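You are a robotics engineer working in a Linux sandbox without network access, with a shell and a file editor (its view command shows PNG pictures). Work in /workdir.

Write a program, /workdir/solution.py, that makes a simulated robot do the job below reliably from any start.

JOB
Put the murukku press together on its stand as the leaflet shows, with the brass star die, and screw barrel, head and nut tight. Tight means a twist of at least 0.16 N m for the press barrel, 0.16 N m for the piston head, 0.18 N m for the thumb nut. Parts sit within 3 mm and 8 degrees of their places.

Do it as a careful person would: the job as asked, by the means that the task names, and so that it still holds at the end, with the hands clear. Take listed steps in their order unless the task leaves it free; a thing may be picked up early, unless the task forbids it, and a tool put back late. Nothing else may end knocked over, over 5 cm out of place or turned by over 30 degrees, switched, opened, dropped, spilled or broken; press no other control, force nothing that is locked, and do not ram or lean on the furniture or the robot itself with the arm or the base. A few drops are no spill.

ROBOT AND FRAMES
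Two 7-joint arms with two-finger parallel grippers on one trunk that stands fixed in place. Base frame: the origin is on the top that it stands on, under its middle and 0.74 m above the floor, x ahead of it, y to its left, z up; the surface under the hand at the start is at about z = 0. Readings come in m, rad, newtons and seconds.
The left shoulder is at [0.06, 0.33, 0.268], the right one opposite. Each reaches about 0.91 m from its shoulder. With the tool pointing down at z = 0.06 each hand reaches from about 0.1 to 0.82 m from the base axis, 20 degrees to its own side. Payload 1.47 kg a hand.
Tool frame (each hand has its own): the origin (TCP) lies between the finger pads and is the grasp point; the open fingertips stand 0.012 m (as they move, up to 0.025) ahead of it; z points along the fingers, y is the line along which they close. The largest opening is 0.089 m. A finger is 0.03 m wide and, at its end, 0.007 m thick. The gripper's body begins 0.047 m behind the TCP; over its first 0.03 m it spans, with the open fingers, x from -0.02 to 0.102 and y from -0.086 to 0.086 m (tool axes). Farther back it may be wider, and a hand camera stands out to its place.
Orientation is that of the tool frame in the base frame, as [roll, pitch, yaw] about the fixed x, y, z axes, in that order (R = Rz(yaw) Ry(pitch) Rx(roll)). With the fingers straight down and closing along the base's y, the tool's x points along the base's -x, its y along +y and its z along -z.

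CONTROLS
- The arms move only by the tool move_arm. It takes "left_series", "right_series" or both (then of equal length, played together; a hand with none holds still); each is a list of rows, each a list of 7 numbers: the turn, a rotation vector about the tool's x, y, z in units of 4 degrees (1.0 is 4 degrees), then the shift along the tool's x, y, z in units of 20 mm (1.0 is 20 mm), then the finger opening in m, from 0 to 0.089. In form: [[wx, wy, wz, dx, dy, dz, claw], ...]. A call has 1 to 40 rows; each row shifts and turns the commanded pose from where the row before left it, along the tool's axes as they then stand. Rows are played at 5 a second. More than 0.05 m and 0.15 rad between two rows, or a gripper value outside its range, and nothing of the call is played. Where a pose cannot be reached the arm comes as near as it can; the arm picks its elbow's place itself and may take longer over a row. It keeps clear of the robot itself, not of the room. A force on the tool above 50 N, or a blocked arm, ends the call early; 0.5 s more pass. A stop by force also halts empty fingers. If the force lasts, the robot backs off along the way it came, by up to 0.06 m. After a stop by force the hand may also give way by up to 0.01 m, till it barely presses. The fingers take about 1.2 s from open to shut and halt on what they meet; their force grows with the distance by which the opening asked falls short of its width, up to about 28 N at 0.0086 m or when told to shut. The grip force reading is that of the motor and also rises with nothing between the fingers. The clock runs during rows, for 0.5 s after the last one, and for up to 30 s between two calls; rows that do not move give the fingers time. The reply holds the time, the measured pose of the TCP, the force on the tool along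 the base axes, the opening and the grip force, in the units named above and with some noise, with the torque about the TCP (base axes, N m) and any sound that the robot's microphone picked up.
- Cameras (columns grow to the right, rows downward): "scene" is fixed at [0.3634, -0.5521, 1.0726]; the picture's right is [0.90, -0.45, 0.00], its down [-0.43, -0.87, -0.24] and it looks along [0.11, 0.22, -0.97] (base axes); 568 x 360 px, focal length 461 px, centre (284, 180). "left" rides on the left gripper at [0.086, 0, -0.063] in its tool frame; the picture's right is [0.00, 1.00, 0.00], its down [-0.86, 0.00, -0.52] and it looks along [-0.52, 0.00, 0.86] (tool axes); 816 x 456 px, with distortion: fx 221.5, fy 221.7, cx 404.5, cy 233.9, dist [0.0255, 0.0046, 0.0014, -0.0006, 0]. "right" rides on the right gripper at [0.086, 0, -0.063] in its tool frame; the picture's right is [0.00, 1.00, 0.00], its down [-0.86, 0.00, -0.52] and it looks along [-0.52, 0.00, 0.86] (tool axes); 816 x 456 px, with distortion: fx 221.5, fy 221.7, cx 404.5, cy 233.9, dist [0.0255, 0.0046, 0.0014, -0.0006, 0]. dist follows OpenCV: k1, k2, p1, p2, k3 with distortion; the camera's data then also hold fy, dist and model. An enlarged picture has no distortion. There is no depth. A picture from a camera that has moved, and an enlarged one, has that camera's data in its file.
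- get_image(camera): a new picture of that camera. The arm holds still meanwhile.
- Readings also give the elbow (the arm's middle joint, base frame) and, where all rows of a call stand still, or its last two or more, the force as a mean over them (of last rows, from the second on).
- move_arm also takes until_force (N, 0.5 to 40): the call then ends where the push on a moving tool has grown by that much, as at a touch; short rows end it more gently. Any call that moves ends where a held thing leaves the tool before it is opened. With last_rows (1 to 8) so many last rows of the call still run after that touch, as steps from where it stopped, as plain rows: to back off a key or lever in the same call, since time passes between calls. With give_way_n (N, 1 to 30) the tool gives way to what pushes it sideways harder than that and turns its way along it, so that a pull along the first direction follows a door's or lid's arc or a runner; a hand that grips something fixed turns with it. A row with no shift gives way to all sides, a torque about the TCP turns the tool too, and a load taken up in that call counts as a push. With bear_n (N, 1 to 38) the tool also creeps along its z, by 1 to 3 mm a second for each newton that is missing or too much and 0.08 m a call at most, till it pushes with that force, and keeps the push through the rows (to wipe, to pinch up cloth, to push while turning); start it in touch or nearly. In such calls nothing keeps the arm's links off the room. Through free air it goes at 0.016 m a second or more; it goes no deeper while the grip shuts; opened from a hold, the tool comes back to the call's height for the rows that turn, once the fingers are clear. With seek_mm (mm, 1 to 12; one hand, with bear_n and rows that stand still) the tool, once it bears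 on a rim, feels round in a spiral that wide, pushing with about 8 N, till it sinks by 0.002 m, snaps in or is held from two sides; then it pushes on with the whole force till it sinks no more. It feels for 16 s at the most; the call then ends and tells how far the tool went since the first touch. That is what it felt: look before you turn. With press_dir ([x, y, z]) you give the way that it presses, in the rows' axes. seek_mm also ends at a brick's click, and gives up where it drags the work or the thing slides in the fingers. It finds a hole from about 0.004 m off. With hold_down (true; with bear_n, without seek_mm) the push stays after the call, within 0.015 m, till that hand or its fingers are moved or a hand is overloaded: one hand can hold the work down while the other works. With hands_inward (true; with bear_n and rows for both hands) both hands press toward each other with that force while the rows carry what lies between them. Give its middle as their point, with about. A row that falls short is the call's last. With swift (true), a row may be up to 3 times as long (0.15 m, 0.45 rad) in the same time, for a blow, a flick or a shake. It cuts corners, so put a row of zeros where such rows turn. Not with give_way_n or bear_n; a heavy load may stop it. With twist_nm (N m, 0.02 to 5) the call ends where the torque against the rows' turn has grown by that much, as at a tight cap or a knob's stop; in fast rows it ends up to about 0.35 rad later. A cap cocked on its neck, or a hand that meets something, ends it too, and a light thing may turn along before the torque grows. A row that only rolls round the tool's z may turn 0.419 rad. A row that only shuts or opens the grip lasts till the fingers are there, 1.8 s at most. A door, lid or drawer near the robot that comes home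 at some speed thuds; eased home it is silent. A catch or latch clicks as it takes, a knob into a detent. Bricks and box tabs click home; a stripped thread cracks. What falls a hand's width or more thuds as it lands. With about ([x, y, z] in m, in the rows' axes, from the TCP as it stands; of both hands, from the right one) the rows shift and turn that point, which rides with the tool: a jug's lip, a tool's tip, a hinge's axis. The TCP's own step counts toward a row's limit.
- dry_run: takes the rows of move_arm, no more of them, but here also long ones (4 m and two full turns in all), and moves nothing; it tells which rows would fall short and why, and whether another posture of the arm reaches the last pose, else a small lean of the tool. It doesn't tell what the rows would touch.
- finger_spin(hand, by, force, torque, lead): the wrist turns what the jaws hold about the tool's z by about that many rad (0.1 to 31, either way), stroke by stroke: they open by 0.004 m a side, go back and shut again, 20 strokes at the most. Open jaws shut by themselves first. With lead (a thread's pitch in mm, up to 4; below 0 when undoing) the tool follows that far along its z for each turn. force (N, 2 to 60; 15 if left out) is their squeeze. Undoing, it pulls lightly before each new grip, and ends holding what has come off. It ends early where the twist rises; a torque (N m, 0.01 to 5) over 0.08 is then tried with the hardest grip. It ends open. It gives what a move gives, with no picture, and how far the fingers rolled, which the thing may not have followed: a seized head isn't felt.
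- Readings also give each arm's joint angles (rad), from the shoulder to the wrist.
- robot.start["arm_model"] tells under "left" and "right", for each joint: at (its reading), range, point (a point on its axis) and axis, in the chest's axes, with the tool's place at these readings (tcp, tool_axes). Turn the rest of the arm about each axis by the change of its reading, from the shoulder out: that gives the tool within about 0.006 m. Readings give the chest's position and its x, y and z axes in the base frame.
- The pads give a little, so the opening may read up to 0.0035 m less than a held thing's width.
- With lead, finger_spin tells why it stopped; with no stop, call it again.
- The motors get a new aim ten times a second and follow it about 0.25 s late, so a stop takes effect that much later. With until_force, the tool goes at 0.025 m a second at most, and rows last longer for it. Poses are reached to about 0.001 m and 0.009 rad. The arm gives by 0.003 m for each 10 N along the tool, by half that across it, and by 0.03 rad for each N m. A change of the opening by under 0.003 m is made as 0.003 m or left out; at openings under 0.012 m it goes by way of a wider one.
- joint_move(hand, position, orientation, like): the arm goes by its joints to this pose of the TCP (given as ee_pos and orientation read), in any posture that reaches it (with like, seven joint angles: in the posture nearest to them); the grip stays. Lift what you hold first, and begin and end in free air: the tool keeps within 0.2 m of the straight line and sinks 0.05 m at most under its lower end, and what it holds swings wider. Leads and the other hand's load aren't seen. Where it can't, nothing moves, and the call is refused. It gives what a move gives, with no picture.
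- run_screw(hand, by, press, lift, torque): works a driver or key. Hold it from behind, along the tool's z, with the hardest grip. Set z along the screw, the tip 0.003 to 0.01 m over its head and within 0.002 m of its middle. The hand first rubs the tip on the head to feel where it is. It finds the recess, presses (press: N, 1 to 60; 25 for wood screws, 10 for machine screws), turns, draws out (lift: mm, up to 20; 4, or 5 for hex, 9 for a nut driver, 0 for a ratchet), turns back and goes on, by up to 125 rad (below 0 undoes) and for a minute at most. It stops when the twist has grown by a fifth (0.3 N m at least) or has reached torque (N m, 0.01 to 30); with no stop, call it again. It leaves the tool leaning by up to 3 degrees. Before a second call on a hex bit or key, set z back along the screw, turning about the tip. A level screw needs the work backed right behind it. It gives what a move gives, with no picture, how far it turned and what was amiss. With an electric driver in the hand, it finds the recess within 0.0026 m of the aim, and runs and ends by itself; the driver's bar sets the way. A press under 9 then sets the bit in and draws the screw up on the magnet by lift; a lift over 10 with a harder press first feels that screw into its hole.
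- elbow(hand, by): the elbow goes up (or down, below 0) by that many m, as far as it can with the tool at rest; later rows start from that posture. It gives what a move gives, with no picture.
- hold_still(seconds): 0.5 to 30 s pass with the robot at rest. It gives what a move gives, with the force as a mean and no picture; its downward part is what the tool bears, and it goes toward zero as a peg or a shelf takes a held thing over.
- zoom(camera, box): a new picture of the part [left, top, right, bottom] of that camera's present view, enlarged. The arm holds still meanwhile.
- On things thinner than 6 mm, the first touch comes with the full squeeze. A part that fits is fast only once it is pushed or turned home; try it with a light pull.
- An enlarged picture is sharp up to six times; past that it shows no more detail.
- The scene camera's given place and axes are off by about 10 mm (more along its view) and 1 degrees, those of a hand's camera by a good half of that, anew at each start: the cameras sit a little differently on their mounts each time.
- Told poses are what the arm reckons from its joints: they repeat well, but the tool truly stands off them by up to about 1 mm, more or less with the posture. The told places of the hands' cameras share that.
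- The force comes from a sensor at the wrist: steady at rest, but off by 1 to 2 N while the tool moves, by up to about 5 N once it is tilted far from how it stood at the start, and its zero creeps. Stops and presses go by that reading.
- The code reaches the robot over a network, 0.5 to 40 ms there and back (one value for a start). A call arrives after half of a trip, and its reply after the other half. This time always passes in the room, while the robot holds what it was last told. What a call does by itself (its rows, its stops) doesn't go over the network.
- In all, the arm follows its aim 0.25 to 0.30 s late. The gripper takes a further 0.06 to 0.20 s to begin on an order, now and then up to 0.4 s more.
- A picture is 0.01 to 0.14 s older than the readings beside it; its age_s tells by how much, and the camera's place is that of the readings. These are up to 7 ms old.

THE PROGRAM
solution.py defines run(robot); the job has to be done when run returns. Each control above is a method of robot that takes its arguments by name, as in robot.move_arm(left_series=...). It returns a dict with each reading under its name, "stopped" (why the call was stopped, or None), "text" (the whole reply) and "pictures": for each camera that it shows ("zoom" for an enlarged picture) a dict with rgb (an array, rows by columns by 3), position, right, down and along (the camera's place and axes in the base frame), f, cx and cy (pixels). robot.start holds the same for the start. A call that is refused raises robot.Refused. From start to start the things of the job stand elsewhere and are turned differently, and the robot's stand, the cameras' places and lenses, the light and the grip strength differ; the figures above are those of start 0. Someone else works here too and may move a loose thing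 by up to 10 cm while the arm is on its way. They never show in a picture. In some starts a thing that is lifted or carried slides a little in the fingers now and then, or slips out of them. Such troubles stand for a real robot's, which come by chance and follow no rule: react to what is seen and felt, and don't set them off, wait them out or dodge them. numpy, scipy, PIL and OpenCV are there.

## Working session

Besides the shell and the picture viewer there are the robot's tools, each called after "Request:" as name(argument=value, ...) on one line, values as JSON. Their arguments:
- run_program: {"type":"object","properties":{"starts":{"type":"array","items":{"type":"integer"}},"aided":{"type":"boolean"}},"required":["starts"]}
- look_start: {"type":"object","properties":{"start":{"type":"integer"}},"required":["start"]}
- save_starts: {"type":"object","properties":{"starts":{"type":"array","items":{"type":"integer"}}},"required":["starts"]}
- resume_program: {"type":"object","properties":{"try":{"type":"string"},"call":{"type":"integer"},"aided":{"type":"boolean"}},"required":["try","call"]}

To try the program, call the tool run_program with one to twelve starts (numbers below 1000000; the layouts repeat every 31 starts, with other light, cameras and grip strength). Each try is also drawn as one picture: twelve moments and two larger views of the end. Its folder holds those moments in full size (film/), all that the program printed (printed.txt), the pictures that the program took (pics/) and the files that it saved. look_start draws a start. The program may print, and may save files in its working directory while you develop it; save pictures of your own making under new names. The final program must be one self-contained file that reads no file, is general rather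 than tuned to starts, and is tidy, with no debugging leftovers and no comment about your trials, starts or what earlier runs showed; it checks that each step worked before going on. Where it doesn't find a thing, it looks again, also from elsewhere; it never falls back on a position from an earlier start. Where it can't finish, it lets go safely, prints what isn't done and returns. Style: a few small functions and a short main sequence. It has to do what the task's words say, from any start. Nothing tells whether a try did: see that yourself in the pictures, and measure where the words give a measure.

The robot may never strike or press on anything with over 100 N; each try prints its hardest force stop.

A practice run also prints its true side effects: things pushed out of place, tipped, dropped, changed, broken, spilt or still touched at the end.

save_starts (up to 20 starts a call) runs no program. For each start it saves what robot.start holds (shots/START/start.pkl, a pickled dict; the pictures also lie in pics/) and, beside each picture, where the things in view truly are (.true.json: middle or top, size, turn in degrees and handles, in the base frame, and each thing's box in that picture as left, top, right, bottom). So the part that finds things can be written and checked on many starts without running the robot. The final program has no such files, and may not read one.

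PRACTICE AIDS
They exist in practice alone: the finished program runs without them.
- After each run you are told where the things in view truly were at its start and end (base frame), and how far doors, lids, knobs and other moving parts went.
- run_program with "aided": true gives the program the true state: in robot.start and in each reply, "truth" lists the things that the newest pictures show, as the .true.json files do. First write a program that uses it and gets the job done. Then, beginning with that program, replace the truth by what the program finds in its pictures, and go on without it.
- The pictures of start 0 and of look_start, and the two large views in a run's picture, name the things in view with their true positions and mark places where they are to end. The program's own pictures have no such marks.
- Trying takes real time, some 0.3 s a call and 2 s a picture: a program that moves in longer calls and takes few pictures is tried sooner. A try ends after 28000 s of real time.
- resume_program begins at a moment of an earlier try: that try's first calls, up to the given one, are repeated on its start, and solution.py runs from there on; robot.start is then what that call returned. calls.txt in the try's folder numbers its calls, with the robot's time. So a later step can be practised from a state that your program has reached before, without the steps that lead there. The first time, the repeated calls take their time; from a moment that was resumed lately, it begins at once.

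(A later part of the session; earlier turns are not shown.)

```bash
cd /workdir/dev/src; cat h_look.py; cat k_main.py
```

```text
# ---------------------------------------------------------------- looking round

YAWS = np.radians(np.arange(0, 360, 15))
GOOD_MATCH = 0.5


def viewpoints(world, arm, place, height):
    """Poses from which an arm's camera sees a place, with their wrist angles, lines of sight and costs."""
    backs = np.repeat((0.0, 0.05, 0.1, 0.15, 0.22), len(YAWS))
    frames = np.array([from_above(place * (1, 1, 0) + height * Z - back * level(yaw), yaw)
                       for back, yaw in zip(backs, itertools.cycle(YAWS))])
    points, hand = world.obstacles(), gripper_boxes(OPEN)
    fine = [reached and world.clearance([frame], hand, points) > 0.02
            for frame, reached in zip(frames, world.reaches(arm, frames))]
    sights = (frames[fine] @ arm.mount)[:, :3, 3] - place
    wrists = arm.chain.solve(frames)[0][fine, 6]
    return frames[fine], wrists, sights / np.linalg.norm(sights, axis=1)[:, None], 4 * backs[fine]


def best_viewer(world, place, height):
    """The arm that sees a place best from two sides, preferring one that is at work and near the bench's middle."""
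    def cost(arm):
        _, _, sights, costs = viewpoints(world, arm, place, height)
        pairs = costs + costs[:, None] - 2 * np.minimum(np.linalg.norm(sights - sights[:, None], axis=2), 0.8)
        aside = np.linalg.norm((apply(world.leaflet.pose, -0.28 * Y) - arm.chain.shoulder)[:2]) > 0.62
        return pairs.min(initial=9.0) + 0.9 * aside + 0.15 * (arm.waiting)
    return min(world.arms, key=cost)


def look_round(world, arm, place, radius, heights):
    """Enlarged views of a place, one from each height, from sides as different as they can be."""
    views, earlier = [], []
    arm.claw = OPEN
    for height in heights:
        frames, wrists, sights, costs = viewpoints(world, arm, place, height)
        turning = np.abs(wrists - arm.joints[6])
        if earlier:
            costs = costs + 0.03 * turning - 2 * np.minimum(cKDTree(earlier).query(sights)[0], 0.8)
        elif len(costs):
            costs = costs + 0.1 * turning - 2 * np.minimum(np.linalg.norm(sights - sights[:, None], axis=2)
                                                          - costs / 2, 0.8).max(1)
        for index in np.argsort(costs)[:8]:
            if try_travel(world, arm, frames[index]):
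                views.append(arm.zoom(place, radius))
                earlier.append(sights[index])
                break
    return views


def neighbours(world, thing):
    """The things that may hide part of a thing, or pass for it."""
    return world.located(but=[thing] if "wood" in thing.colours else [thing, world.stack[0]])


def stands_free(world, disc, frame):
    """Whether a disc on edge has open ground under it; the edges of other things shine much like its rim."""
    points, middle = world.obstacles(but=[disc]), apply(frame, disc.middle)
    ground = points[np.linalg.norm((points - middle)[:, :2], axis=1) < 0.012, 2].max(initial=0)
    return abs(middle[2] - disc.radius - ground) < 4 * MM


def identify(world, thing, views, middle, half, shunned=()):
    """Looks for a thing in the pictures, within a square; notes its pose and tells whether it was found."""
    others, places = neighbours(world, thing), world.on_bench(grid(middle, half, thing.radius / 5))
    best = GOOD_MATCH
    for start in proposals(thing, views, places, others) + ([] if thing.pose is None else [thing.pose]):
        frame, match = settle(thing, start, views, others)
        centre = apply(frame, thing.middle)
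        match -= 0.3 * sum(np.linalg.norm(centre - place) < 0.015 for place in shunned)
        match -= 0.3 * ramp(np.linalg.norm(centre - middle), 0.45, 0.7)
        match -= 0.3 * ramp(np.abs(apply(frame, thing.corners)[:, 2].min() - LEVELS).min(), 4 * MM, 10 * MM)
        match -= 0.3 * (thing.on_edge(frame) and not stands_free(world, thing, frame))
        if match > best and sum(view.covers(centre) for view in views) > 1:
            thing.pose, best = frame, match
    return best > GOOD_MATCH


def calibrate(world, arm):
    """Learns how an arm's camera sits on its mount, unless that is known."""
    if not arm.eye.calibrated:
        stand, low = world.stack[0], max(0.14, max(part.top for part in world.stack) + 0.06)
        views = look_round(world, arm, stand.centre, 0.1, low + np.array([0.1, 0, 0.08, 0]))
        frame = stand.pose
        if len(views) < 3 or fit_mounting(arm.eye, stand, views, world.located(but=[stand])) < 0.6:
            arm.eye.error, stand.pose = np.eye(4), frame
            raise Trouble(f"the {arm.side} camera has no clear view of the stand")
        arm.eye.calibrated = True


def stations(world):
    """Places that cover the bench: first the row along the leaflet, then the next one, then the rest."""
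    rows = [(x, y, 0) for y in (-0.24, -0.5) for x in (-0.39, -0.13, 0.13, 0.39)]
    rest = [(x, y, 0) for y in (0, -0.24, -0.5) for x in (-0.62, 0.62)] + [(x, 0, 0) for x in (-0.36, 0.36)]
    return apply(world.leaflet.pose, rows + rest)


def view_station(world, place):
    return look_round(world, best_viewer(world, place, 0.27), place, 0.19, (0.27, 0.27))


def nearest_first(places, near):
    return places[np.argsort(np.linalg.norm(places - near, axis=1))]


def search(world, thing):
    """Looks for a thing where it was lost, then all over the bench; shuns what was mistaken for it before."""
    places = stations(world)
    if thing.lost_at is not None:
        places = [thing.lost_at * (1, 1, 0), *nearest_first(places, thing.lost_at)]
    for place in places + world.chance.normal(0, 0.02, np.shape(places)) * (1, 1, 0):
        if identify(world, thing, view_station(world, place), place, 0.22, thing.mirages):
            return
    thing.mirages = []
    raise Trouble(f"the {thing.name} is nowhere in sight")


def close_views(world, arm, place, radius, top):
    calibrate(world, arm)
    return look_round(world, arm, place, radius + 0.025, [max(0.14, top + 0.07)] * 2)


def inspect(world, arm, thing):
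    """Measures a thing's pose from close by; tells whether it is still about where it was."""
    views = close_views(world, arm, thing.centre, thing.radius, thing.top)
    if views and not identify(world, thing, views, thing.centre, 0.06):
        thing.mirages.append(thing.centre)
        thing.lose()
    elif views and mistaken(thing, views):
        thing.pose = thing.flipped()
    return bool(views) and thing.pose is not None


def spot_stand(world, views, middle, half):
    """Looks for the stand in the pictures and puts it, with what is on it, where it is seen."""
    stand = world.stack[0]
    frame, score = best_place(views, stand_marks(), spread(grid(middle, half, 0.02), [np.eye(3)]), 0.02, 0)
    if score > 0.55:
        for part in world.stack[1:]:
            part.pose = shifted(part.pose, frame[:3, 3] - stand.pose[:3, 3])
        stand.pose = frame
    return score > 0.55


def fit_stack(world, views):
    """The place of the stand and that of the axis of the round parts on it, as the pictures show them, or None."""
    stand, parts = world.stack[0], [part for part in world.stack[1:] if part.name in ("ring", "barrel", "head")]
    frame, match = fit(stand, stand.pose, views, RESTING, others=world.located(but=[stand]))
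    axis, axis_match = frame, match
    if parts:
        pieces = [(colour, np.maximum(corners + part.pose[2, 3] * Z, (-1, -1, stand.height)))
                  for part in parts for colour, corners in part.pieces]
        start = pose(world.axis + frame[:3, 3] - stand.pose[:3, 3])
        axis, axis_match = fit(Thing("press", pieces, spacing=1), start, views, RESTING, COARSE_TO_FINE[2:],
                               world.located(but=[stand, world.things["star die"], *parts]))
    return (frame[:3, 3], axis[:3, 3]) if min(match, axis_match) > 0.45 and gap(frame, axis) < 5 * MM else None


def gauge_stack(world, arm):
    """Measures where the press stands, as this arm sees it; searches for it if it has been moved."""
    crank = world.things["crank"]
    for _ in range(2):
        top, around = max(part.top for part in world.stack), world.axis
        views = close_views(world, arm, around + top / 2 * Z, 0.055 + top / 4, top)
        if crank in world.stack:
            crank.pose = best_place(views, marks_of(crank, np.eye(4)), spread([crank.pose[:3, 3]], headings(10)), 0, 10)[0]
        if found := fit_stack(world, views):
            for part in world.stack:
                part.pose[:2, 3] = found[part is not world.stack[0]][:2]
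            world.gauged_by = arm
            return
        places = [around, *nearest_first(stations(world), around)[:4]]
        if not any(spot_stand(world, view_station(world, place), place, 0.2) for place in places):
            break
    raise Trouble("the stand is not in clear sight")


def get_bearings(world, robot):
    """Finds the leaflet, and with it the bench and the walls, and draws both hands up and back."""
    scene = robot.start["pictures"]["scene"]
    views = [View(scene, Eye(scene))] + [View(arm.lens, arm.eye, arm.own_parts()) for arm in world.arms]
    for swivel in (0.8, 1.6, None):
        frame, score = find_leaflet(views)
        if score > 0.5:
            world.place_leaflet(frame)
            for arm in world.arms:
                arm.go(pose(arm.posts[0][:3, 3], arm.aim[:3, :3]))
            return
        for arm in world.arms if swivel else ():
            arm.go(shifted(arm.aim, 0.03 * Z))
            arm.go(arm.aim @ pose(axes=turn(-math.copysign(swivel, arm.joints[6]) * Z)))
            views = views[-4:] + [arm.look()]
    raise Trouble("the leaflet is not in sight")


def map_table(world, views):
    """Finds the two boards, and the bare parts of the table."""
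    middles = apply(world.leaflet.pose, [(-0.3, -0.24, 0), (0.3, -0.24, 0)])
    found = [[find_board(board, views, middle, world.located()) for middle in middles] for board in world.boards]
    crossed = found[0][1][1] + found[1][0][1] > found[0][0][1] + found[1][1][1] + 0.1
    world.boards[0].pose, world.boards[1].pose = found[0][int(crossed)][0], found[1][1 - crossed][0]
    places = grid(middles.mean(0), 0.7, 0.01)
    table = np.nan_to_num([view.shows("table", places) for view in views]).max(0) > 0.5
    side = round(len(places) ** 0.5)
    table = ndimage.binary_erosion(ndimage.binary_closing(table.reshape(side, side)), iterations=3)
    world.bare = world.on_bench(places[table.ravel()])


def survey(world):
    """Maps the bench: the stand, the boards, the bare table and whatever parts are in sight."""
    middle, views = apply(world.leaflet.pose, -0.26 * Y), []
    for row in np.split(stations(world)[:8], 2):
        views += [view for place in row for view in view_station(world, place)]
        if spot_stand(world, views, middle, 0.5):
            break
    else:
        raise Trouble("the stand is not in sight")
    for arm in sorted(world.arms, key=lambda arm: arm.waiting):
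        if any(view.eye is arm.eye for view in views):
            calibrate(world, arm)
    nearby = spread(grid(world.leaflet.pose[:3, 3], 0.03, 0.01), [world.leaflet.pose[:3, :3]])
    frame, score = best_place(views, leaflet_marks(), nearby, 0.01, 3)
    if score > 0.5:
        world.leaflet.pose = frame
    for thing in world.things.values():
        if thing.pose is None:
            identify(world, thing, views, middle, 0.7)
    map_table(world, views)


# ---------------------------------------------------------------- the job

STEPS = [(mount, "ring", "ring in the stand"), (drop_die, "star die", "star die in the ring"),
         (screw_on, "barrel", "barrel screwed in"), (screw_on, "head", "head screwed on"),
         (key_crank, "crank", "crank on the square"), (mount, "washer", "washer on the stud"),
         (screw_on, "nut", "nut screwed on")]


def empty_hand(world, arm):
    """Puts the load down on a bare spot; what is gone or badly held is let down where it is and noted as lost."""
    thing = arm.load
    arm.grip(SHUT)
    thing.pose = arm.pose @ arm.grasp.hold
    with contextlib.suppress(Trouble):
        if arm.holds(arm.grasp.width):
            if np.linalg.norm((thing.pose[:3, 3] - world.axis)[:2]) < 0.02:
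                arm.go(shifted(arm.aim, (HEIGHTS[thing.name][0] + 0.02 - foot_height(arm)) * Z), stride=0.01)
            put_down(world, arm)
    if arm.load:
        arm.aim = arm.pose
        if arm.width > 3 * MM:
            arm.move(shifted(arm.aim, -arm.aim[2, 3] * Z), stride=2 * MM, until_force=3)
        let_go(arm)
        thing.lose()


def recover(world):
    """Leaves both hands empty and in free air."""
    for arm in world.arms:
        arm.aim = arm.pose
        if arm.load:
            empty_hand(world, arm)
        elif not arm.waiting:
            arm.grip(min(OPEN, arm.width + 0.012) if arm.claw == SHUT else arm.claw)
            arm.move(backed(arm.aim, 0.05), stride=0.015)


def persist(world, action, *arguments, tries=15):
    """Tries an action several times, unless the same keeps going wrong; tells whether it has worked."""
    setbacks = []
    while len(setbacks) < tries and (len(setbacks) < 5 or len(set(setbacks[-5:])) > 1):
        try:
            action(world, *arguments)
            return True
        except Trouble as trouble:
            print(f"Setback: {trouble}.")
            setbacks.append(str(trouble))
            if action is not recover and not persist(world, recover, tries=3):
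                break
    return False


def withdraw(world):
    for arm in world.arms:
        make_way(world, arm, arm.aim)


def run(robot):
    world, steps = World(robot), list(STEPS)
    if persist(world, get_bearings, robot, tries=2) and persist(world, survey, tries=3):
        persist(world, stand_up, world.things["barrel"], tries=3)
        while steps and persist(world, steps[0][0], world.things[steps[0][1]]):
            steps.pop(0)
        persist(world, withdraw, tries=2)
    print("Not done: " + ", ".join(step[2] for step in steps) if steps else "The press is put together and tight.")
```

```bash
cd /workdir/dev/src; cat i_grasp.py
```

```text
# ---------------------------------------------------------------- taking things up and setting them down

STANDOFF = 0.07


class Grasp:
    """A way to hold a thing: the tool's pose, the thing's pose in the tool frame, and the width at the pads.

    In a grazing grasp a corner of each fingertip slides over whatever a low thing lies on.
    """

    def __init__(self, tool, hold, width, cost, grazing=False):
        self.tool, self.hold, self.width, self.cost, self.grazing = tool, hold, width, cost, grazing
        self.opening = min(OPEN, width + (0.008 if grazing else 0.014))


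def backed(frame, distance):
    return shifted(frame, -distance * frame[:3, 2])


def slant(tool):
    """The angle between the fingers and straight down."""
    return math.acos(np.clip(-tool[2, 2], -1, 1))


def best_first(options, costs, extra):
    """The options in the order of their costs plus an extra cost that takes long to reckon; None rules one out."""
    heap = [(cost, index, False) for index, cost in enumerate(costs) if cost < math.inf]
    heapq.heapify(heap)
    while heap:
        cost, index, complete = heapq.heappop(heap)
        if complete:
            yield cost, options[index]
        elif (more := extra(options[index])) is not None:
            heapq.heappush(heap, (cost + more, index, True))


def unlike(options, tool_of, count):
    """The first few of the options whose tool poses differ well from those before them."""
    earlier = []
    for _, option in options:
        steps = [change(tool, tool_of(option)) for tool in earlier]
        if all(np.linalg.norm(step[:3]) > 0.04 or np.linalg.norm(step[3:]) > 0.33 for step in steps):
            earlier.append(tool_of(option))
            yield option
            if len(earlier) == count:
                return


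def ways_to_hold(thing, direct):
    """Waists and flats, each with a pitch of the tool. In a direct way the thing can go onto the press as it is."""
    if thing.on_edge(thing.pose):
        return []
    if direct:
        pitches = range(-30, 31, 5) if thing.thin else [0] * (tilt_of(thing.pose) < 6)
        return [(thing.waists[0], math.radians(pitch) * Y) for pitch in pitches]
    return ([(waist, math.radians(pitch) * Y) for waist in thing.waists for pitch in range(-180, 180, 10)]
            + [(flat, sign * math.pi / 2 * X) for flat in thing.flats for sign in (1, -1)])


def all_grasps(thing, direct):
    for frame, ((x, z, width, depth), pitch), yaw in itertools.product(thing.like_poses(), ways_to_hold(thing, direct), YAWS):
        axes = turn(yaw * Z) @ turn(pitch) @ DOWN
        up = frame[2, :3] @ axes
        if up[2] > -0.45:
            continue
        cost = slant(frame @ pose(axes=axes)) ** 2 + slant(axes) ** 2 + 3 * up[1] ** 2
        for deep, aside in itertools.product((1.0, 0.7), (0.0, 0.008) if abs(up[0]) > 0.1 else (0.0,)):
            tool = pose((x, 0, z) + axes @ (math.copysign(aside, up[0]), 0, deep * depth - finger_tip(width)), axes)
            if apply(frame @ tool, box((-0.015, 0.015), [0], [finger_tip(width)]))[:, 2].min() > MM:
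                yield Grasp(frame @ tool, inverse(tool), width, cost + (1 - deep) + 15 * aside)
        if thing.height < 0.02 and abs(frame[2, 2]) > 0.999 and abs(up[0]) > 0.4:
            ground = (frame[2, 2] < 0) * thing.height * Z
            tool = pose(ground + axes @ (math.copysign(0.012, up[0]), 0, -finger_tip(width)), axes)
            yield Grasp(frame @ tool, inverse(tool), width, cost + 0.7, grazing=True)


def fits_round(thing, grasp):
    """Whether the hand touches the thing with its pads alone."""
    return box_distance(apply(grasp.hold, thing.skin), gripper_boxes(grasp.width + 1.5 * MM)) > 0.4 * MM


def room_at(world, tool, grasp, points):
    """The hand's clearance as it comes to this pose or leaves it."""
    way = [backed(tool, distance) for distance in (0, 0.02, 0.045, STANDOFF)]
    room = world.clearance(way[:1], gripper_boxes(grasp.width), points, ample=0.012)
    return room if room < MM else world.clearance(way, gripper_boxes(grasp.opening), points, ample=room)


def reachable(world, arm, tools, ease=0.0):
    return world.reaches(arm, tools, ease) & world.reaches(arm, [backed(tool, STANDOFF) for tool in tools], ease)


def stances(thing, grasp):
    """Costs and poses of the tool that set a thing on the table at the origin; a small one may fall a little."""
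    tool, hand = inverse(grasp.hold), np.vstack(gripper_corners(grasp.width))
    options, by_flats = [], abs(tool[2, 1]) > 0.5
    for lean in np.radians((0, 90, -90) if thing.tall or by_flats else range(-100, 101, 10)):
        axes = turn(lean * tool[:3, 0 if by_flats else 1])
        stance = pose(-(thing.corners @ axes[2]).min() * Z, axes) @ tool
        if slant(stance) < 1.23:
            fall = max(0, 0.8 * MM - apply(stance, hand)[:, 2].min())
            if fall <= (0 if thing.tall else 0.02):
                options.append((3 * abs(lean) + 60 * fall, shifted(stance, fall * Z)))
    return sorted(options, key=lambda option: option[0])


def grasps_for(world, arm, thing, direct):
    """The grasps that an arm can take, with their costs, the best first."""
    points = world.obstacles(but=[thing])
    points = points[np.linalg.norm(points - thing.centre, axis=1) < 0.34]
    grasps = list(all_grasps(thing, direct))
    if grasps:
        grasps = list(itertools.compress(grasps, reachable(world, arm, [grasp.tool for grasp in grasps])))

    def least(grasp):
        return 3 * max(0, slant(inverse(grasp.hold)) - 1.23)

    def extra(grasp):
        tool = shifted(grasp.tool, 0.005 * grasp.grazing * Z)
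        room = room_at(world, tool, grasp, points)
        if room > MM and fits_round(thing, grasp) and (ends := [(0.0,)] if direct else stances(thing, grasp)):
            outward = tool[:3, 0] @ unit(tool[:3, 3] - arm.chain.shoulder)
            return ends[0][0] - least(grasp) + 0.4 * ramp(-room, -6 * MM, 0) + 0.05 * (1 - outward)
        return None
    return best_first(grasps, [grasp.cost + least(grasp) for grasp in grasps], extra)


def last_look(world, arm, thing):
    """Makes sure, just before the fingers go down, that a thing is where it was measured."""
    view = arm.zoom(thing.centre, thing.radius + 0.025)
    frame, match = fit(thing, thing.pose, [view], RESTING, others=neighbours(world, thing))
    if match < 0.4 or np.linalg.norm(apply(frame, thing.middle) - thing.centre) > 5 * MM:
        raise Trouble(f"the {thing.name} has been moved")


def pick(world, arm, thing, direct):
    """Takes a thing up; tells whether the arm could get at it."""
    for grasp in unlike(grasps_for(world, arm, thing, direct), lambda grasp: grasp.tool, 8):
        arm.claw, lifted = grasp.opening, shifted(grasp.tool, 0.04 * Z)
        if try_travel(world, arm, backed(grasp.tool, STANDOFF), [grasp.tool, lifted]):
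            break
    else:
        return False
    last_look(world, arm, thing)
    arm.go(backed(grasp.tool, 0.04))
    bumped = arm.feel(shifted(grasp.tool, 0.007 * grasp.grazing * Z), 6, 3 * MM)
    if grasp.grazing and not bumped:
        arm.feel(shifted(grasp.tool, -0.005 * Z), 2, 0.5 * MM)
    if bumped or not arm.shut_on(grasp.width):
        arm.grip(grasp.opening)
        arm.go(backed(arm.aim, STANDOFF), stride=0.015)
        raise Trouble(f"the fingers have missed the {thing.name}")
    arm.load, arm.grasp = thing, grasp
    arm.go(lifted, stride=0.01)
    return True


def look_in_hand(arm):
    """Notes it if the load has slid or swung in the fingers by more than a picture could mistake."""
    thing, grasp = arm.load, arm.grasp
    thing.pose = arm.pose @ grasp.hold
    if "brass" in thing.colours:
        view = arm.zoom(thing.centre, thing.radius + 0.015, True)
        frame, match = fit(thing, thing.pose, [view], GRIPPED, axes=arm.pose[:3, :3])
        hold = inverse(arm.pose) @ frame
        slide = apply(hold, thing.middle) - apply(grasp.hold, thing.middle)
        if match > 0.5 and (np.linalg.norm(slide[::2]) > 4.5 * MM or np.linalg.norm(change(grasp.hold, hold)[3:]) > 0.16):
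            grasp.hold = shifted(hold, -slide[1] * Y)


def let_go(arm):
    thing, arm.load = arm.load, None
    thing.pose = arm.pose @ arm.grasp.hold
    arm.grip(arm.grasp.opening)
    arm.go(backed(arm.aim, STANDOFF), stride=0.015)


def free_spots(world, thing):
    """Bare places with room round them, and their costs: best within easy reach of an arm that works at the stand."""
    room = cKDTree(world.obstacles(but=[thing])[:, :2]).query(world.bare[:, :2])[0]
    spread_out = np.linalg.norm(thing.corners[:, :2], axis=1).max()
    costs = (np.linalg.norm(world.bare - thing.centre, axis=1) + np.linalg.norm(world.bare - world.axis, axis=1)
             + 8 * np.maximum(0.11 - room, 0))
    reach = [np.linalg.norm((world.bare - arm.chain.shoulder)[:, :2], axis=1) for arm in builders(world)]
    costs += 15 * np.maximum(np.abs(np.array(reach) - 0.45) - 0.15, 0).min(0)
    costs += 10 * np.maximum(0.17 - cKDTree(world.robot_skin[:, :2]).query(world.bare[:, :2])[0], 0)
    costs += 10 * np.maximum(0.18 - world.bare[:, 0], 0)
    chosen = []
    for index in np.argsort(costs):
        apart = all(np.linalg.norm(world.bare[index] - spot) > 0.05 for spot, _ in chosen)
        if apart and room[index] > spread_out + 0.02 and len(chosen) < 20:
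            chosen.append((world.bare[index], costs[index]))
    return chosen


def put_down(world, arm):
    """Sets the load on a bare spot, as upright as the grip allows; if that is lying, it points another way."""
    thing, grasp, points = arm.load, arm.grasp, world.obstacles(but=[arm.load])
    ends = [(tool := pose(spot, turn(yaw * Z)) @ stance, cost + more + (tool @ grasp.hold)[:2, 2] @ thing.pose[:2, 2])
            for more, stance in stances(thing, grasp)[:4] for spot, cost in free_spots(world, thing) for yaw in YAWS[::2]]
    ends = list(itertools.compress(ends, reachable(world, arm, [end[0] for end in ends]))) if ends else []

    def extra(end):
        room = room_at(world, shifted(end[0], 0.012 * Z), grasp, points)
        turning = np.linalg.norm(change(arm.aim, end[0])[3:])
        return 0.1 * turning + ramp(-room, -0.012, 0) if room > 6 * MM else None
    for tool, _ in unlike(best_first(ends, [end[1] for end in ends], extra), lambda end: end[0], 12):
        if try_travel(world, arm, shifted(tool, 0.04 * Z), [tool, backed(tool, STANDOFF)]):
            break
    else:
        raise Trouble(f"no room to put the {thing.name} down")
    frame = tool @ grasp.hold
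    look_in_hand(arm)
    tool = frame @ inverse(grasp.hold)
    arm.go(shifted(tool, 0.035 * Z))
    arm.feel(shifted(tool, -0.012 * Z), 3, 1.5 * MM)
    let_go(arm)


def shoves(world, thing):
    """Strokes of shut fingertips that push a part toward open table: the first pose, the way, and the cost."""
    body, points = apply(thing.pose, thing.skin), world.obstacles(but=[thing])
    low, spots = body[:, 2].min(), cKDTree([spot for spot, _ in free_spots(world, thing)])
    above, height = cKDTree(points[points[:, 2] > low + 2 * MM]), low + min(0.3 * (thing.top - low), 0.012)
    for heading in YAWS[::2]:
        ahead = level(heading)
        rooms = [above.query(body + way * ahead)[0].min() for way in (0, 0.015, 0.03, 0.045)]
        if min(rooms) > min(rooms[0] - MM, 4 * MM):
            rolling = (1 - abs(thing.pose[2, 2])) * (1 - abs(thing.pose[:3, 2] @ ahead))
            cost = 20 * spots.query(thing.centre + 0.045 * ahead)[0] + (5 if thing.thin else 1) * rolling
            rear = body[np.argmin(body @ ahead)] - thing.centre
            for yaw, pitch, back in itertools.product(YAWS[::2], (-0.9, -0.45, 0, 0.45, 0.9), (0.013, 0.025)):
                axes, place = turn(yaw * Z) @ turn(pitch * Y) @ DOWN, thing.centre * (1, 1, 0) + (rear @ ahead - back) * ahead
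                edge = axes @ (-0.015 * np.sign(pitch), 0, finger_tip(SHUT))
                yield pose(place + height * Z - edge, axes), (back + 0.035) * ahead, cost + pitch ** 2 + 20 * back


def push_along(world, arm, start, way):
    """Sets the shut fingertips down at a pose and pushes along a way; tells whether the arm got there."""
    arm.claw = SHUT
    if not try_travel(world, arm, backed(start, STANDOFF), [start, shifted(start, way)]):
        return False
    arm.feel(shifted(start, 0.008 * Z), 3, 3 * MM) or arm.feel(start, 2, 0.5 * MM)
    arm.feel(shifted(arm.aim, way), 6, 2 * MM)
    arm.go(shifted(arm.aim, -3 * MM * unit(way)), backed(arm.aim, STANDOFF), stride=0.015)
    return True


def shove(world, thing):
    """Pushes away a part that the fingers cannot get round; a disc that stands on edge topples."""
    strokes, hand = list(shoves(world, thing)), gripper_boxes(SHUT)
    points, others = world.obstacles(), world.obstacles(but=[thing])
    options = [(arm, *stroke) for arm in world.arms if strokes
               for stroke in itertools.compress(strokes, reachable(world, arm, [stroke[0] for stroke in strokes]))]

    def extra(option):
        start, way = shifted(option[1], 3 * MM * Z), option[2]
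        room = min(world.clearance([backed(start, back) for back in (0, 0.03, STANDOFF)], hand, points, ample=3 * MM),
                   world.clearance([shifted(start, way / count) for count in (1, 1.5, 3)], hand, others, ample=3 * MM))
        return 0.3 * option[0].waiting if room > 2.5 * MM else None
    for arm, start, way, _ in unlike(best_first(options, [option[3] for option in options], extra), lambda option: option[1], 8):
        if push_along(world, arm, start, way):
            thing.mirages += [thing.centre] * thing.on_edge(thing.pose)
            thing.lose()
            return
    raise Trouble(f"the {thing.name} is out of reach")
```

```bash
cd /workdir/dev/src; cat j_build.py
```

```text
# ---------------------------------------------------------------- working at the press

PALM = 0.047
HOPS = np.vstack([circle(1.2 * MM * count, count=max(1, 6 * count)) for count in range(4)])

# The height of each part's foot: where it meets the press if it is off the axis, where it first rests, and at home.
HEIGHTS = {"ring": (0.022, 0.017, 0.017), "star die": (0.040, 0.0365, 0.020), "barrel": (0.033, 0.029, 0.0226),
           "head": (0.1176, 0.042, 0.035), "crank": (0.166, 0.151, 0.142), "washer": (0.166, 0.156, 0.154),
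           "nut": (0.166, 0.163, 0.157)}


def sweep(world, arm, tool, opening, rise, ignoring=()):
    """The longest clockwise run of poses that a hand can take round the press, at this pose and above it."""
    axis = pose(world.axis)
    frames = [axis @ pose(axes=turn(-yaw * Z)) @ inverse(axis) @ tool for yaw in YAWS]
    points = world.obstacles(but=[arm.load, world.stack[0], *ignoring])
    out = np.linalg.norm((points - world.axis)[:, :2], axis=1)
    points, hand = points[(out > 0.032) & (out < 0.35)], gripper_boxes(opening)
    fine = world.reaches(arm, frames) & world.reaches(arm, [shifted(frame, rise * Z) for frame in frames])
    fine = [ok and world.clearance([frame], hand, points) > 6 * MM for frame, ok in zip(frames, fine)]
    runs = [list(run) for ok, run in itertools.groupby(range(2 * len(fine)), lambda i: fine[i % len(fine)]) if ok]
    return [frames[index % len(frames)] for index in max(runs, key=len, default=[])[:len(frames) - 3]]


def builders(world):
    """The arms that can work over the stand from above; failing that, the nearer one."""
    tool = from_above(world.axis + 0.07 * Z, 0)
    able = [arm for arm in world.arms if len(sweep(world, arm, tool, 0.05, 0.19, world.located())) > 8]
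    return able or [min(world.arms, key=lambda arm: np.linalg.norm(arm.chain.shoulder - world.axis))]


def builder(world):
    """The arm that has measured where the press stands; if that is in doubt, it is measured anew."""
    if world.gauged_by is None:
        gauge_stack(world, builders(world)[0])
    return world.gauged_by


def middle_first(frames):
    return [frames[index] for index in sorted(range(len(frames)), key=lambda i: abs(i - len(frames) / 2 + 0.5))]


def go_over_press(world, arm, tools, rise):
    """Goes to a pose this far above the first of the tool poses that can be reached; returns that one."""
    for tool in unlike(enumerate(tools), lambda tool: tool, 8):
        if try_travel(world, arm, shifted(tool, rise * Z), [tool]):
            return tool
    raise NoRoom(f"the {arm.side} hand cannot get over the press")


def choose_plan(world, thing, failed):
    """The arm to take a thing with, and whether that can put it straight onto the press."""
    for direct, arms in ((True, builders(world)), (False, world.arms)):
        costs = {arm: next(grasps_for(world, arm, thing, direct), [math.inf])[0] for arm in arms
                 if (arm, direct) not in failed}
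        for arm in costs:
            costs[arm] += 4 * max(np.linalg.norm((place - arm.chain.shoulder)[:2]) - 0.58 for place in
                                  (thing.centre, world.axis if direct else thing.centre, arm.chain.shoulder + 0.58 * X))
        if min(costs.values(), default=math.inf) < math.inf:
            return min(costs, key=costs.get), direct
    return None, False


def fetch(world, thing, enough=None):
    """Gets a part into a hand that can put it onto the press; first sets it upright or nearer, if need be.

    Given a test for what is enough, it only sets the part down anew till that is met.
    """
    failed, seen_by = set(), None
    for _ in range(18):
        if thing.pose is None:
            search(world, thing)
        if enough and enough(thing):
            return None
        arm, direct = choose_plan(world, thing, failed | {(arm, True) for arm in world.arms if enough})
        if arm is None and seen_by:
            shove(world, thing)
            failed, seen_by = set(), None
            continue
        arm = arm or best_viewer(world, thing.centre, 0.14)
        if direct and world.gauged_by is not arm:
            gauge_stack(world, arm)
        if seen_by is not arm:
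            seen_by = arm if inspect(world, arm, thing) else None
            if seen_by is None and thing.pose is not None:
                failed.add((arm, direct))
        elif not pick(world, arm, thing, direct):
            failed.add((arm, direct))
        elif direct:
            return arm
        else:
            put_down(world, arm)
            failed, seen_by = set(), None
    raise Trouble(f"the {thing.name} is out of reach")


def stand_up(world, thing):
    """Sets a lying part on its end before it can roll away."""
    fetch(world, thing, enough=lambda part: abs(part.pose[2, 2]) > 0.9)


def clear_press(world, but):
    """Moves aside the loose parts that lie across the stand."""
    def is_clear(part):
        return np.linalg.norm((apply(part.pose, part.skin) - world.axis)[:, :2], axis=1).min() > 0.05
    for part in world.located(but=[but, *world.stack]):
        if part.name in HEIGHTS:
            fetch(world, part, enough=is_clear)


def check_press(world, arm):
    """Makes sure, just before a part goes down, that the press is where it was measured."""
    thing = arm.load
    thing.pose = arm.pose @ arm.grasp.hold
    stand = world.stack[0]
    frame, match = fit(stand, stand.pose, [arm.zoom(stand.centre, 0.085)], RESTING, others=world.located(but=[stand]))
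    if match < 0.35 or gap(frame, stand.pose) > 3.5 * MM:
        world.gauged_by = None
        raise Trouble("the stand has been moved")


def carry_to_press(world, thing, order=middle_first):
    """Fetches a part and holds it upright just over the press; gives the arm and the part's pose at first rest."""
    clear_press(world, thing)
    arm, (rim, rest, _) = fetch(world, thing), HEIGHTS[thing.name]
    rise = rim - rest + 0.02
    tools = sweep(world, arm, pose(world.axis + rest * Z) @ inverse(arm.grasp.hold), arm.grasp.opening, rise)
    frame = go_over_press(world, arm, order(tools), rise) @ arm.grasp.hold
    check_press(world, arm)
    look_in_hand(arm)
    arm.go(shifted(frame, rise * Z) @ inverse(arm.grasp.hold))
    return arm, frame


def foot_height(arm):
    return (arm.pose @ arm.grasp.hold)[2, 3]


def touch_rim(arm, frame):
    """Learns how high the load sits in the fingers by setting it on the rim, just beside its place."""
    rim, rest, _ = HEIGHTS[arm.load.name]
    tool = shifted(frame, (rim - rest) * Z + 0.005 * arm.aim[:3, 1]) @ inverse(arm.grasp.hold)
    arm.go(shifted(tool, 0.02 * Z))
    touched = arm.feel(shifted(tool, -0.008 * Z), 3)
    sag = foot_height(arm) - rim
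    if not touched or abs(sag) > 8 * MM:
        raise Trouble(f"the {arm.load.name} sits askew in the fingers")
    arm.grasp.hold = inverse(arm.pose) @ shifted(arm.pose @ arm.grasp.hold, -sag * Z)


def seat(world, arm, frame):
    """Lowers the load to its first rest, hopping round that place for as long as it stands on the rim."""
    rim, rest, home = HEIGHTS[arm.load.name]
    touch_rim(arm, frame)
    tool, end = frame @ inverse(arm.grasp.hold), max(home, rest - 0.01) - rest - 0.004
    seated = rest + min(3 * MM, (rim - rest) / 2) + 3 * MM * arm.load.thin
    for hop in HOPS[:19] if arm.load.tall else HOPS:
        raised = shifted(arm.aim, 3 * MM * Z)
        arm.go(raised, shifted(tool, hop + (raised[2, 3] - tool[2, 3]) * Z))
        arm.feel(shifted(tool, hop + max(rim - rest - 0.005, end) * Z), 2, 0.4 * MM)
        for force in (3, 4, 5):
            if seated < foot_height(arm) < rim - 2.5 * MM:
                arm.feel(shifted(arm.aim, (rest + end - foot_height(arm)) * Z), force)
        if not arm.holds(arm.grasp.width):
            raise Trouble(f"the {arm.load.name} has slipped")
        if foot_height(arm) < seated:
            return
    world.gauged_by = None
    raise Trouble(f"the {arm.load.name} does not go into its place")


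def leave_on_press(world, arm):
    thing = arm.load
    let_go(arm)
    thing.pose = pose(world.axis + HEIGHTS[thing.name][2] * Z, turn(bearing(thing.pose[:3, 0]) * Z))
    thing.turns = 0.0
    world.stack.append(thing)


def mount(world, thing):
    """Puts a part onto the press and lets go of it."""
    arm, frame = carry_to_press(world, thing)
    seat(world, arm, frame)
    leave_on_press(world, arm)


def feel_top(world, expected):
    """The height at which the shut fingertips touch the press on its axis."""
    arm = builder(world)
    arm.claw, tip = SHUT, finger_tip(SHUT)
    tools = sweep(world, arm, from_above(world.axis + (expected + tip) * Z, 0), SHUT, 0.03)
    tool = go_over_press(world, arm, sorted(tools, key=arm.off), 0.03)
    arm.go(shifted(tool, 0.017 * Z))
    arm.feel(shifted(tool, -0.008 * Z), 3)
    height = arm.pose[2, 3] - tip
    arm.go(shifted(tool, 0.04 * Z), stride=0.02)
    return height


def coax_die(world, heading):
    """Pushes a die that lies on the ring's rim toward the middle."""
    rim = world.things["ring"].top + 1.2 * MM + finger_tip(SHUT)
    for yaw in (heading + math.pi / 2, heading - math.pi / 2):
        if push_along(world, builder(world), from_above(world.axis + rim * Z - 0.062 * level(heading), yaw), 0.03 * level(heading)):
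            break


def drop_die(world, die):
    """Lets the die fall into the ring from the ring's rim, and feels whether it lies flat in there."""
    home = HEIGHTS[die.name][2]
    if die.pose is None and die.lost_at is not None and np.linalg.norm((die.lost_at - world.axis)[:2]) < 0.07:
        die.pose = pose(world.axis + home * Z)
        world.stack.append(die)
    if die not in world.stack:
        arm, frame = carry_to_press(world, die)
        arm.feel(shifted(frame, -0.006 * Z) @ inverse(arm.grasp.hold), 3)
        leave_on_press(world, arm)
    for heading in np.radians((0, 180, 90, 270, 45, 225)):
        above = feel_top(world, die.top) - die.top
        if abs(above) < 3 * MM:
            return
        if above < 0:
            break
        coax_die(world, heading)
    world.take_off(die)
    search(world, die)
    raise Trouble("the die does not lie in the ring")


def key_crank(world, crank):
    """Sets the crank on the square and turns it, bearing lightly, till it drops home."""
    def knob_away(tools):
        arm = world.gauged_by
        helper = unit((world.other(arm).chain.shoulder - world.axis) * (1, 1, 0))
        return sorted(tools[:-7] or tools[:1], key=lambda tool: (tool @ arm.grasp.hold)[:3, 0] @ turn(0.8 * Z) @ helper)
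    arm, frame = carry_to_press(world, crank, knob_away)
    seat(world, arm, frame)
    for angle in (1.75, -1.75, 1.75):
        if foot_height(arm) > HEIGHTS["crank"][2] + 3 * MM:
            arm.roll(angle, 0.05, wait=3, bear_n=4, twist_nm=0.06)
            arm.roll(0, wait=10, bear_n=6)
    if foot_height(arm) > HEIGHTS["crank"][2] + 3 * MM:
        raise Trouble("the crank does not drop onto the square")
    leave_on_press(world, arm)


# ---------------------------------------------------------------- screwing

PITCHES = {"barrel": 2 * MM, "head": 2 * MM, "nut": MM}


def come_to_turn(world, height, opening, rise):
    """Brings the hand over the press, wound back for a stroke; gives the arm, its pose lower down, and the stroke."""
    arm, step = builder(world), YAWS[1]
    arm.claw = opening
    tools = sweep(world, arm, from_above(world.axis + height * Z, 0), opening, rise)
    start = go_over_press(world, arm, middle_first(tools), rise)
    here = next(index for index, tool in enumerate(tools) if tool is start)
    back, ahead = (next((count for count in range(len(way), 0, -2) if arm.can_go([start] + way[:count])), 0)
                   for way in (tools[:here][::-1], tools[here + 1:]))
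    if back + ahead < 2:
        raise NoRoom(f"the {arm.side} hand has no room to turn")
    arm.roll(-back * step, wait=1)
    return arm, tools[here - back], (back + ahead) * step


def wind_back(arm, start, opening):
    """Opens the fingers and rolls them back to the pose at which a stroke starts."""
    arm.grip(opening)
    angle = (bearing(start[:3, 0]) - bearing(arm.aim[:3, 0]) + 0.1) % (2 * math.pi) - 0.1
    arm.go(start @ pose(axes=turn(angle * Z)))
    arm.roll(-angle, wait=1)


def run_down(world, thing):
    """Turns a part down its thread, stroke by stroke, till it bottoms."""
    (_, rest, home), (_, waist, width, depth) = HEIGHTS[thing.name], thing.waists[0]
    pitch, opening = PITCHES[thing.name], width + 0.012
    arm, start, stroke = come_to_turn(world, rest + waist - depth + finger_tip(width), opening, 0.04)
    if arm.feel(start, 6, 3 * MM):
        raise Trouble(f"the fingers do not get round the {thing.name}")
    stops, most = 0, thing.turns + (rest - home) / pitch + 3
    while stops < 2 and thing.turns < most:
        if not arm.shut_on(width):
            world.take_off(thing)
            raise Trouble(f"the {thing.name} is not on the press")
        before = bearing(arm.pose[:3, 0])
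        stopped = arm.roll(stroke, 0.16, wait=3, bear_n=4, twist_nm=0.08)
        angle = (before - bearing(arm.pose[:3, 0]) + 0.1) % (2 * math.pi) - 0.1
        thing.turns, stops = thing.turns + angle / (2 * math.pi), stops + 1 if stopped else 0
        wind_back(arm, shifted(start, -min(thing.turns * pitch, rest - home) * Z), opening)
    arm.go(shifted(arm.aim, 0.04 * Z), stride=0.02)


def twist_home(arm, start, stroke, opening, angle, twist, **options):
    """Turns on, by this angle at the most, till the twist has been met twice; tells whether it has."""
    met = 0
    for _ in range(math.ceil(angle / min(stroke, 1.5)) + 2):
        arm.grip(SHUT)
        if options:
            arm.roll(0, wait=10, **options)
        met += arm.roll(min(stroke, 1.5), 0.04, wait=2, twist_nm=twist, **options)
        wind_back(arm, start, opening)
        if met == 2:
            break
    return met == 2


def check_thread(world, thing, top):
    """Makes sure that a part is all the way down, and that it was its thread that took it there."""
    if top > thing.top + 2.5 * MM:
        raise Trouble(f"the {thing.name} does not run down its thread")
    if thing.turns < 1.5:
        world.stack.remove(thing)
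        if thing.name == "barrel":
            thing.pose = thing.flipped()
        raise Trouble(f"the thread of the {thing.name} has not taken")


def tighten_under_palm(world, thing):
    """Tightens a part while the palm bears on it, so that the ring cannot turn on the stand."""
    opening = thing.waists[0][2] + 0.008
    arm, start, stroke = come_to_turn(world, thing.top - PALM, opening, 0.08)
    arm.feel(shifted(start, 0.012 * Z), 6, 3 * MM)
    arm.feel(shifted(start, -0.005 * Z), 3)
    start = shifted(start, (arm.pose[2, 3] - start[2, 3] + MM) * Z)
    try:
        check_thread(world, thing, arm.pose[2, 3] + PALM)
        return any(twist_home(arm, start, stroke, opening, 2.5, 0.24, bear_n=push) for push in (14, 22))
    finally:
        arm.grip(opening)
        arm.go(shifted(arm.aim, 0.08 * Z), stride=0.02)


def screw_on(world, thing):
    """Puts a threaded part onto the press, runs it down and tightens it."""
    if thing not in world.stack:
        mount(world, thing)
    try:
        run_down(world, thing)
        if not (tighten_nut if thing.name == "nut" else tighten_under_palm)(world, thing):
            raise Trouble(f"the {thing.name} does not come tight")
    finally:
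        world.gauged_by = None


def blocking_poses(world, helper):
    """Poses in which shut fingers stand in the path of the crank's knob, each with the knob's way to them."""
    turner, knob, options = world.other(helper), bearing(world.things["crank"].pose[:3, 0]), []
    for yaw, pitch in itertools.product(YAWS, np.radians((-80, -65, -50, 65, 80))):
        axes = turn(yaw * Z) @ turn(pitch * Y) @ DOWN
        out = -unit(axes[:, 2] * (1, 1, 0))
        tool = pose(world.axis + 0.053 * out + 0.165 * Z - finger_tip(SHUT) * axes[:, 2], axes)
        way = (knob - bearing(out)) % math.tau
        crowding = 1 + out @ unit((turner.chain.shoulder - world.axis) * (1, 1, 0))
        options.append((tool, way, 0.08 * way + 0.5 * crowding + abs(abs(pitch) - 1.2) + 0.3 * (pitch > 0)))
    options = list(itertools.compress(options, reachable(world, helper, [option[0] for option in options])))
    points, hand = world.obstacles(), gripper_boxes(SHUT)

    def extra(option):
        return 0 if world.clearance([backed(option[0], back) for back in (0, 0.03, STANDOFF)], hand, points) > 0.01 else None
    return unlike(best_first(options, [option[2] for option in options], extra), lambda option: option[0], 8)


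def stop_steadying(world, helper):
    helper.steadying = False
    make_way(world, helper, helper.aim)
    helper.go(backed(helper.aim, STANDOFF), stride=0.015)


def tighten_nut(world, nut):
    """Tightens the nut while the other hand blocks the crank, so that the press cannot turn along."""
    check_thread(world, nut, feel_top(world, nut.top))
    (_, waist, width, depth), helper = nut.waists[0], world.other(world.gauged_by)
    height, opening = nut.pose[2, 3] + waist - depth + finger_tip(width), width + 0.012
    gauge_stack(world, world.gauged_by)
    for tool, way, _ in blocking_poses(world, helper):
        helper.claw = SHUT
        if try_travel(world, helper, backed(tool, STANDOFF), [tool]):
            helper.steadying = True
            try:
                if helper.feel(tool, 3, 3 * MM):
                    continue
                arm, start, stroke = come_to_turn(world, height, opening, 0.04)
                tight = not arm.feel(start, 6, 3 * MM) and any(
                    twist_home(arm, start, stroke, opening, way + 1.5, twist) for twist in (0.25, 0.21))
                arm.go(shifted(arm.aim, 0.04 * Z), stride=0.02)
                return tight
            except NoRoom:
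                continue
            finally:
                stop_steadying(world, helper)
    return False
```

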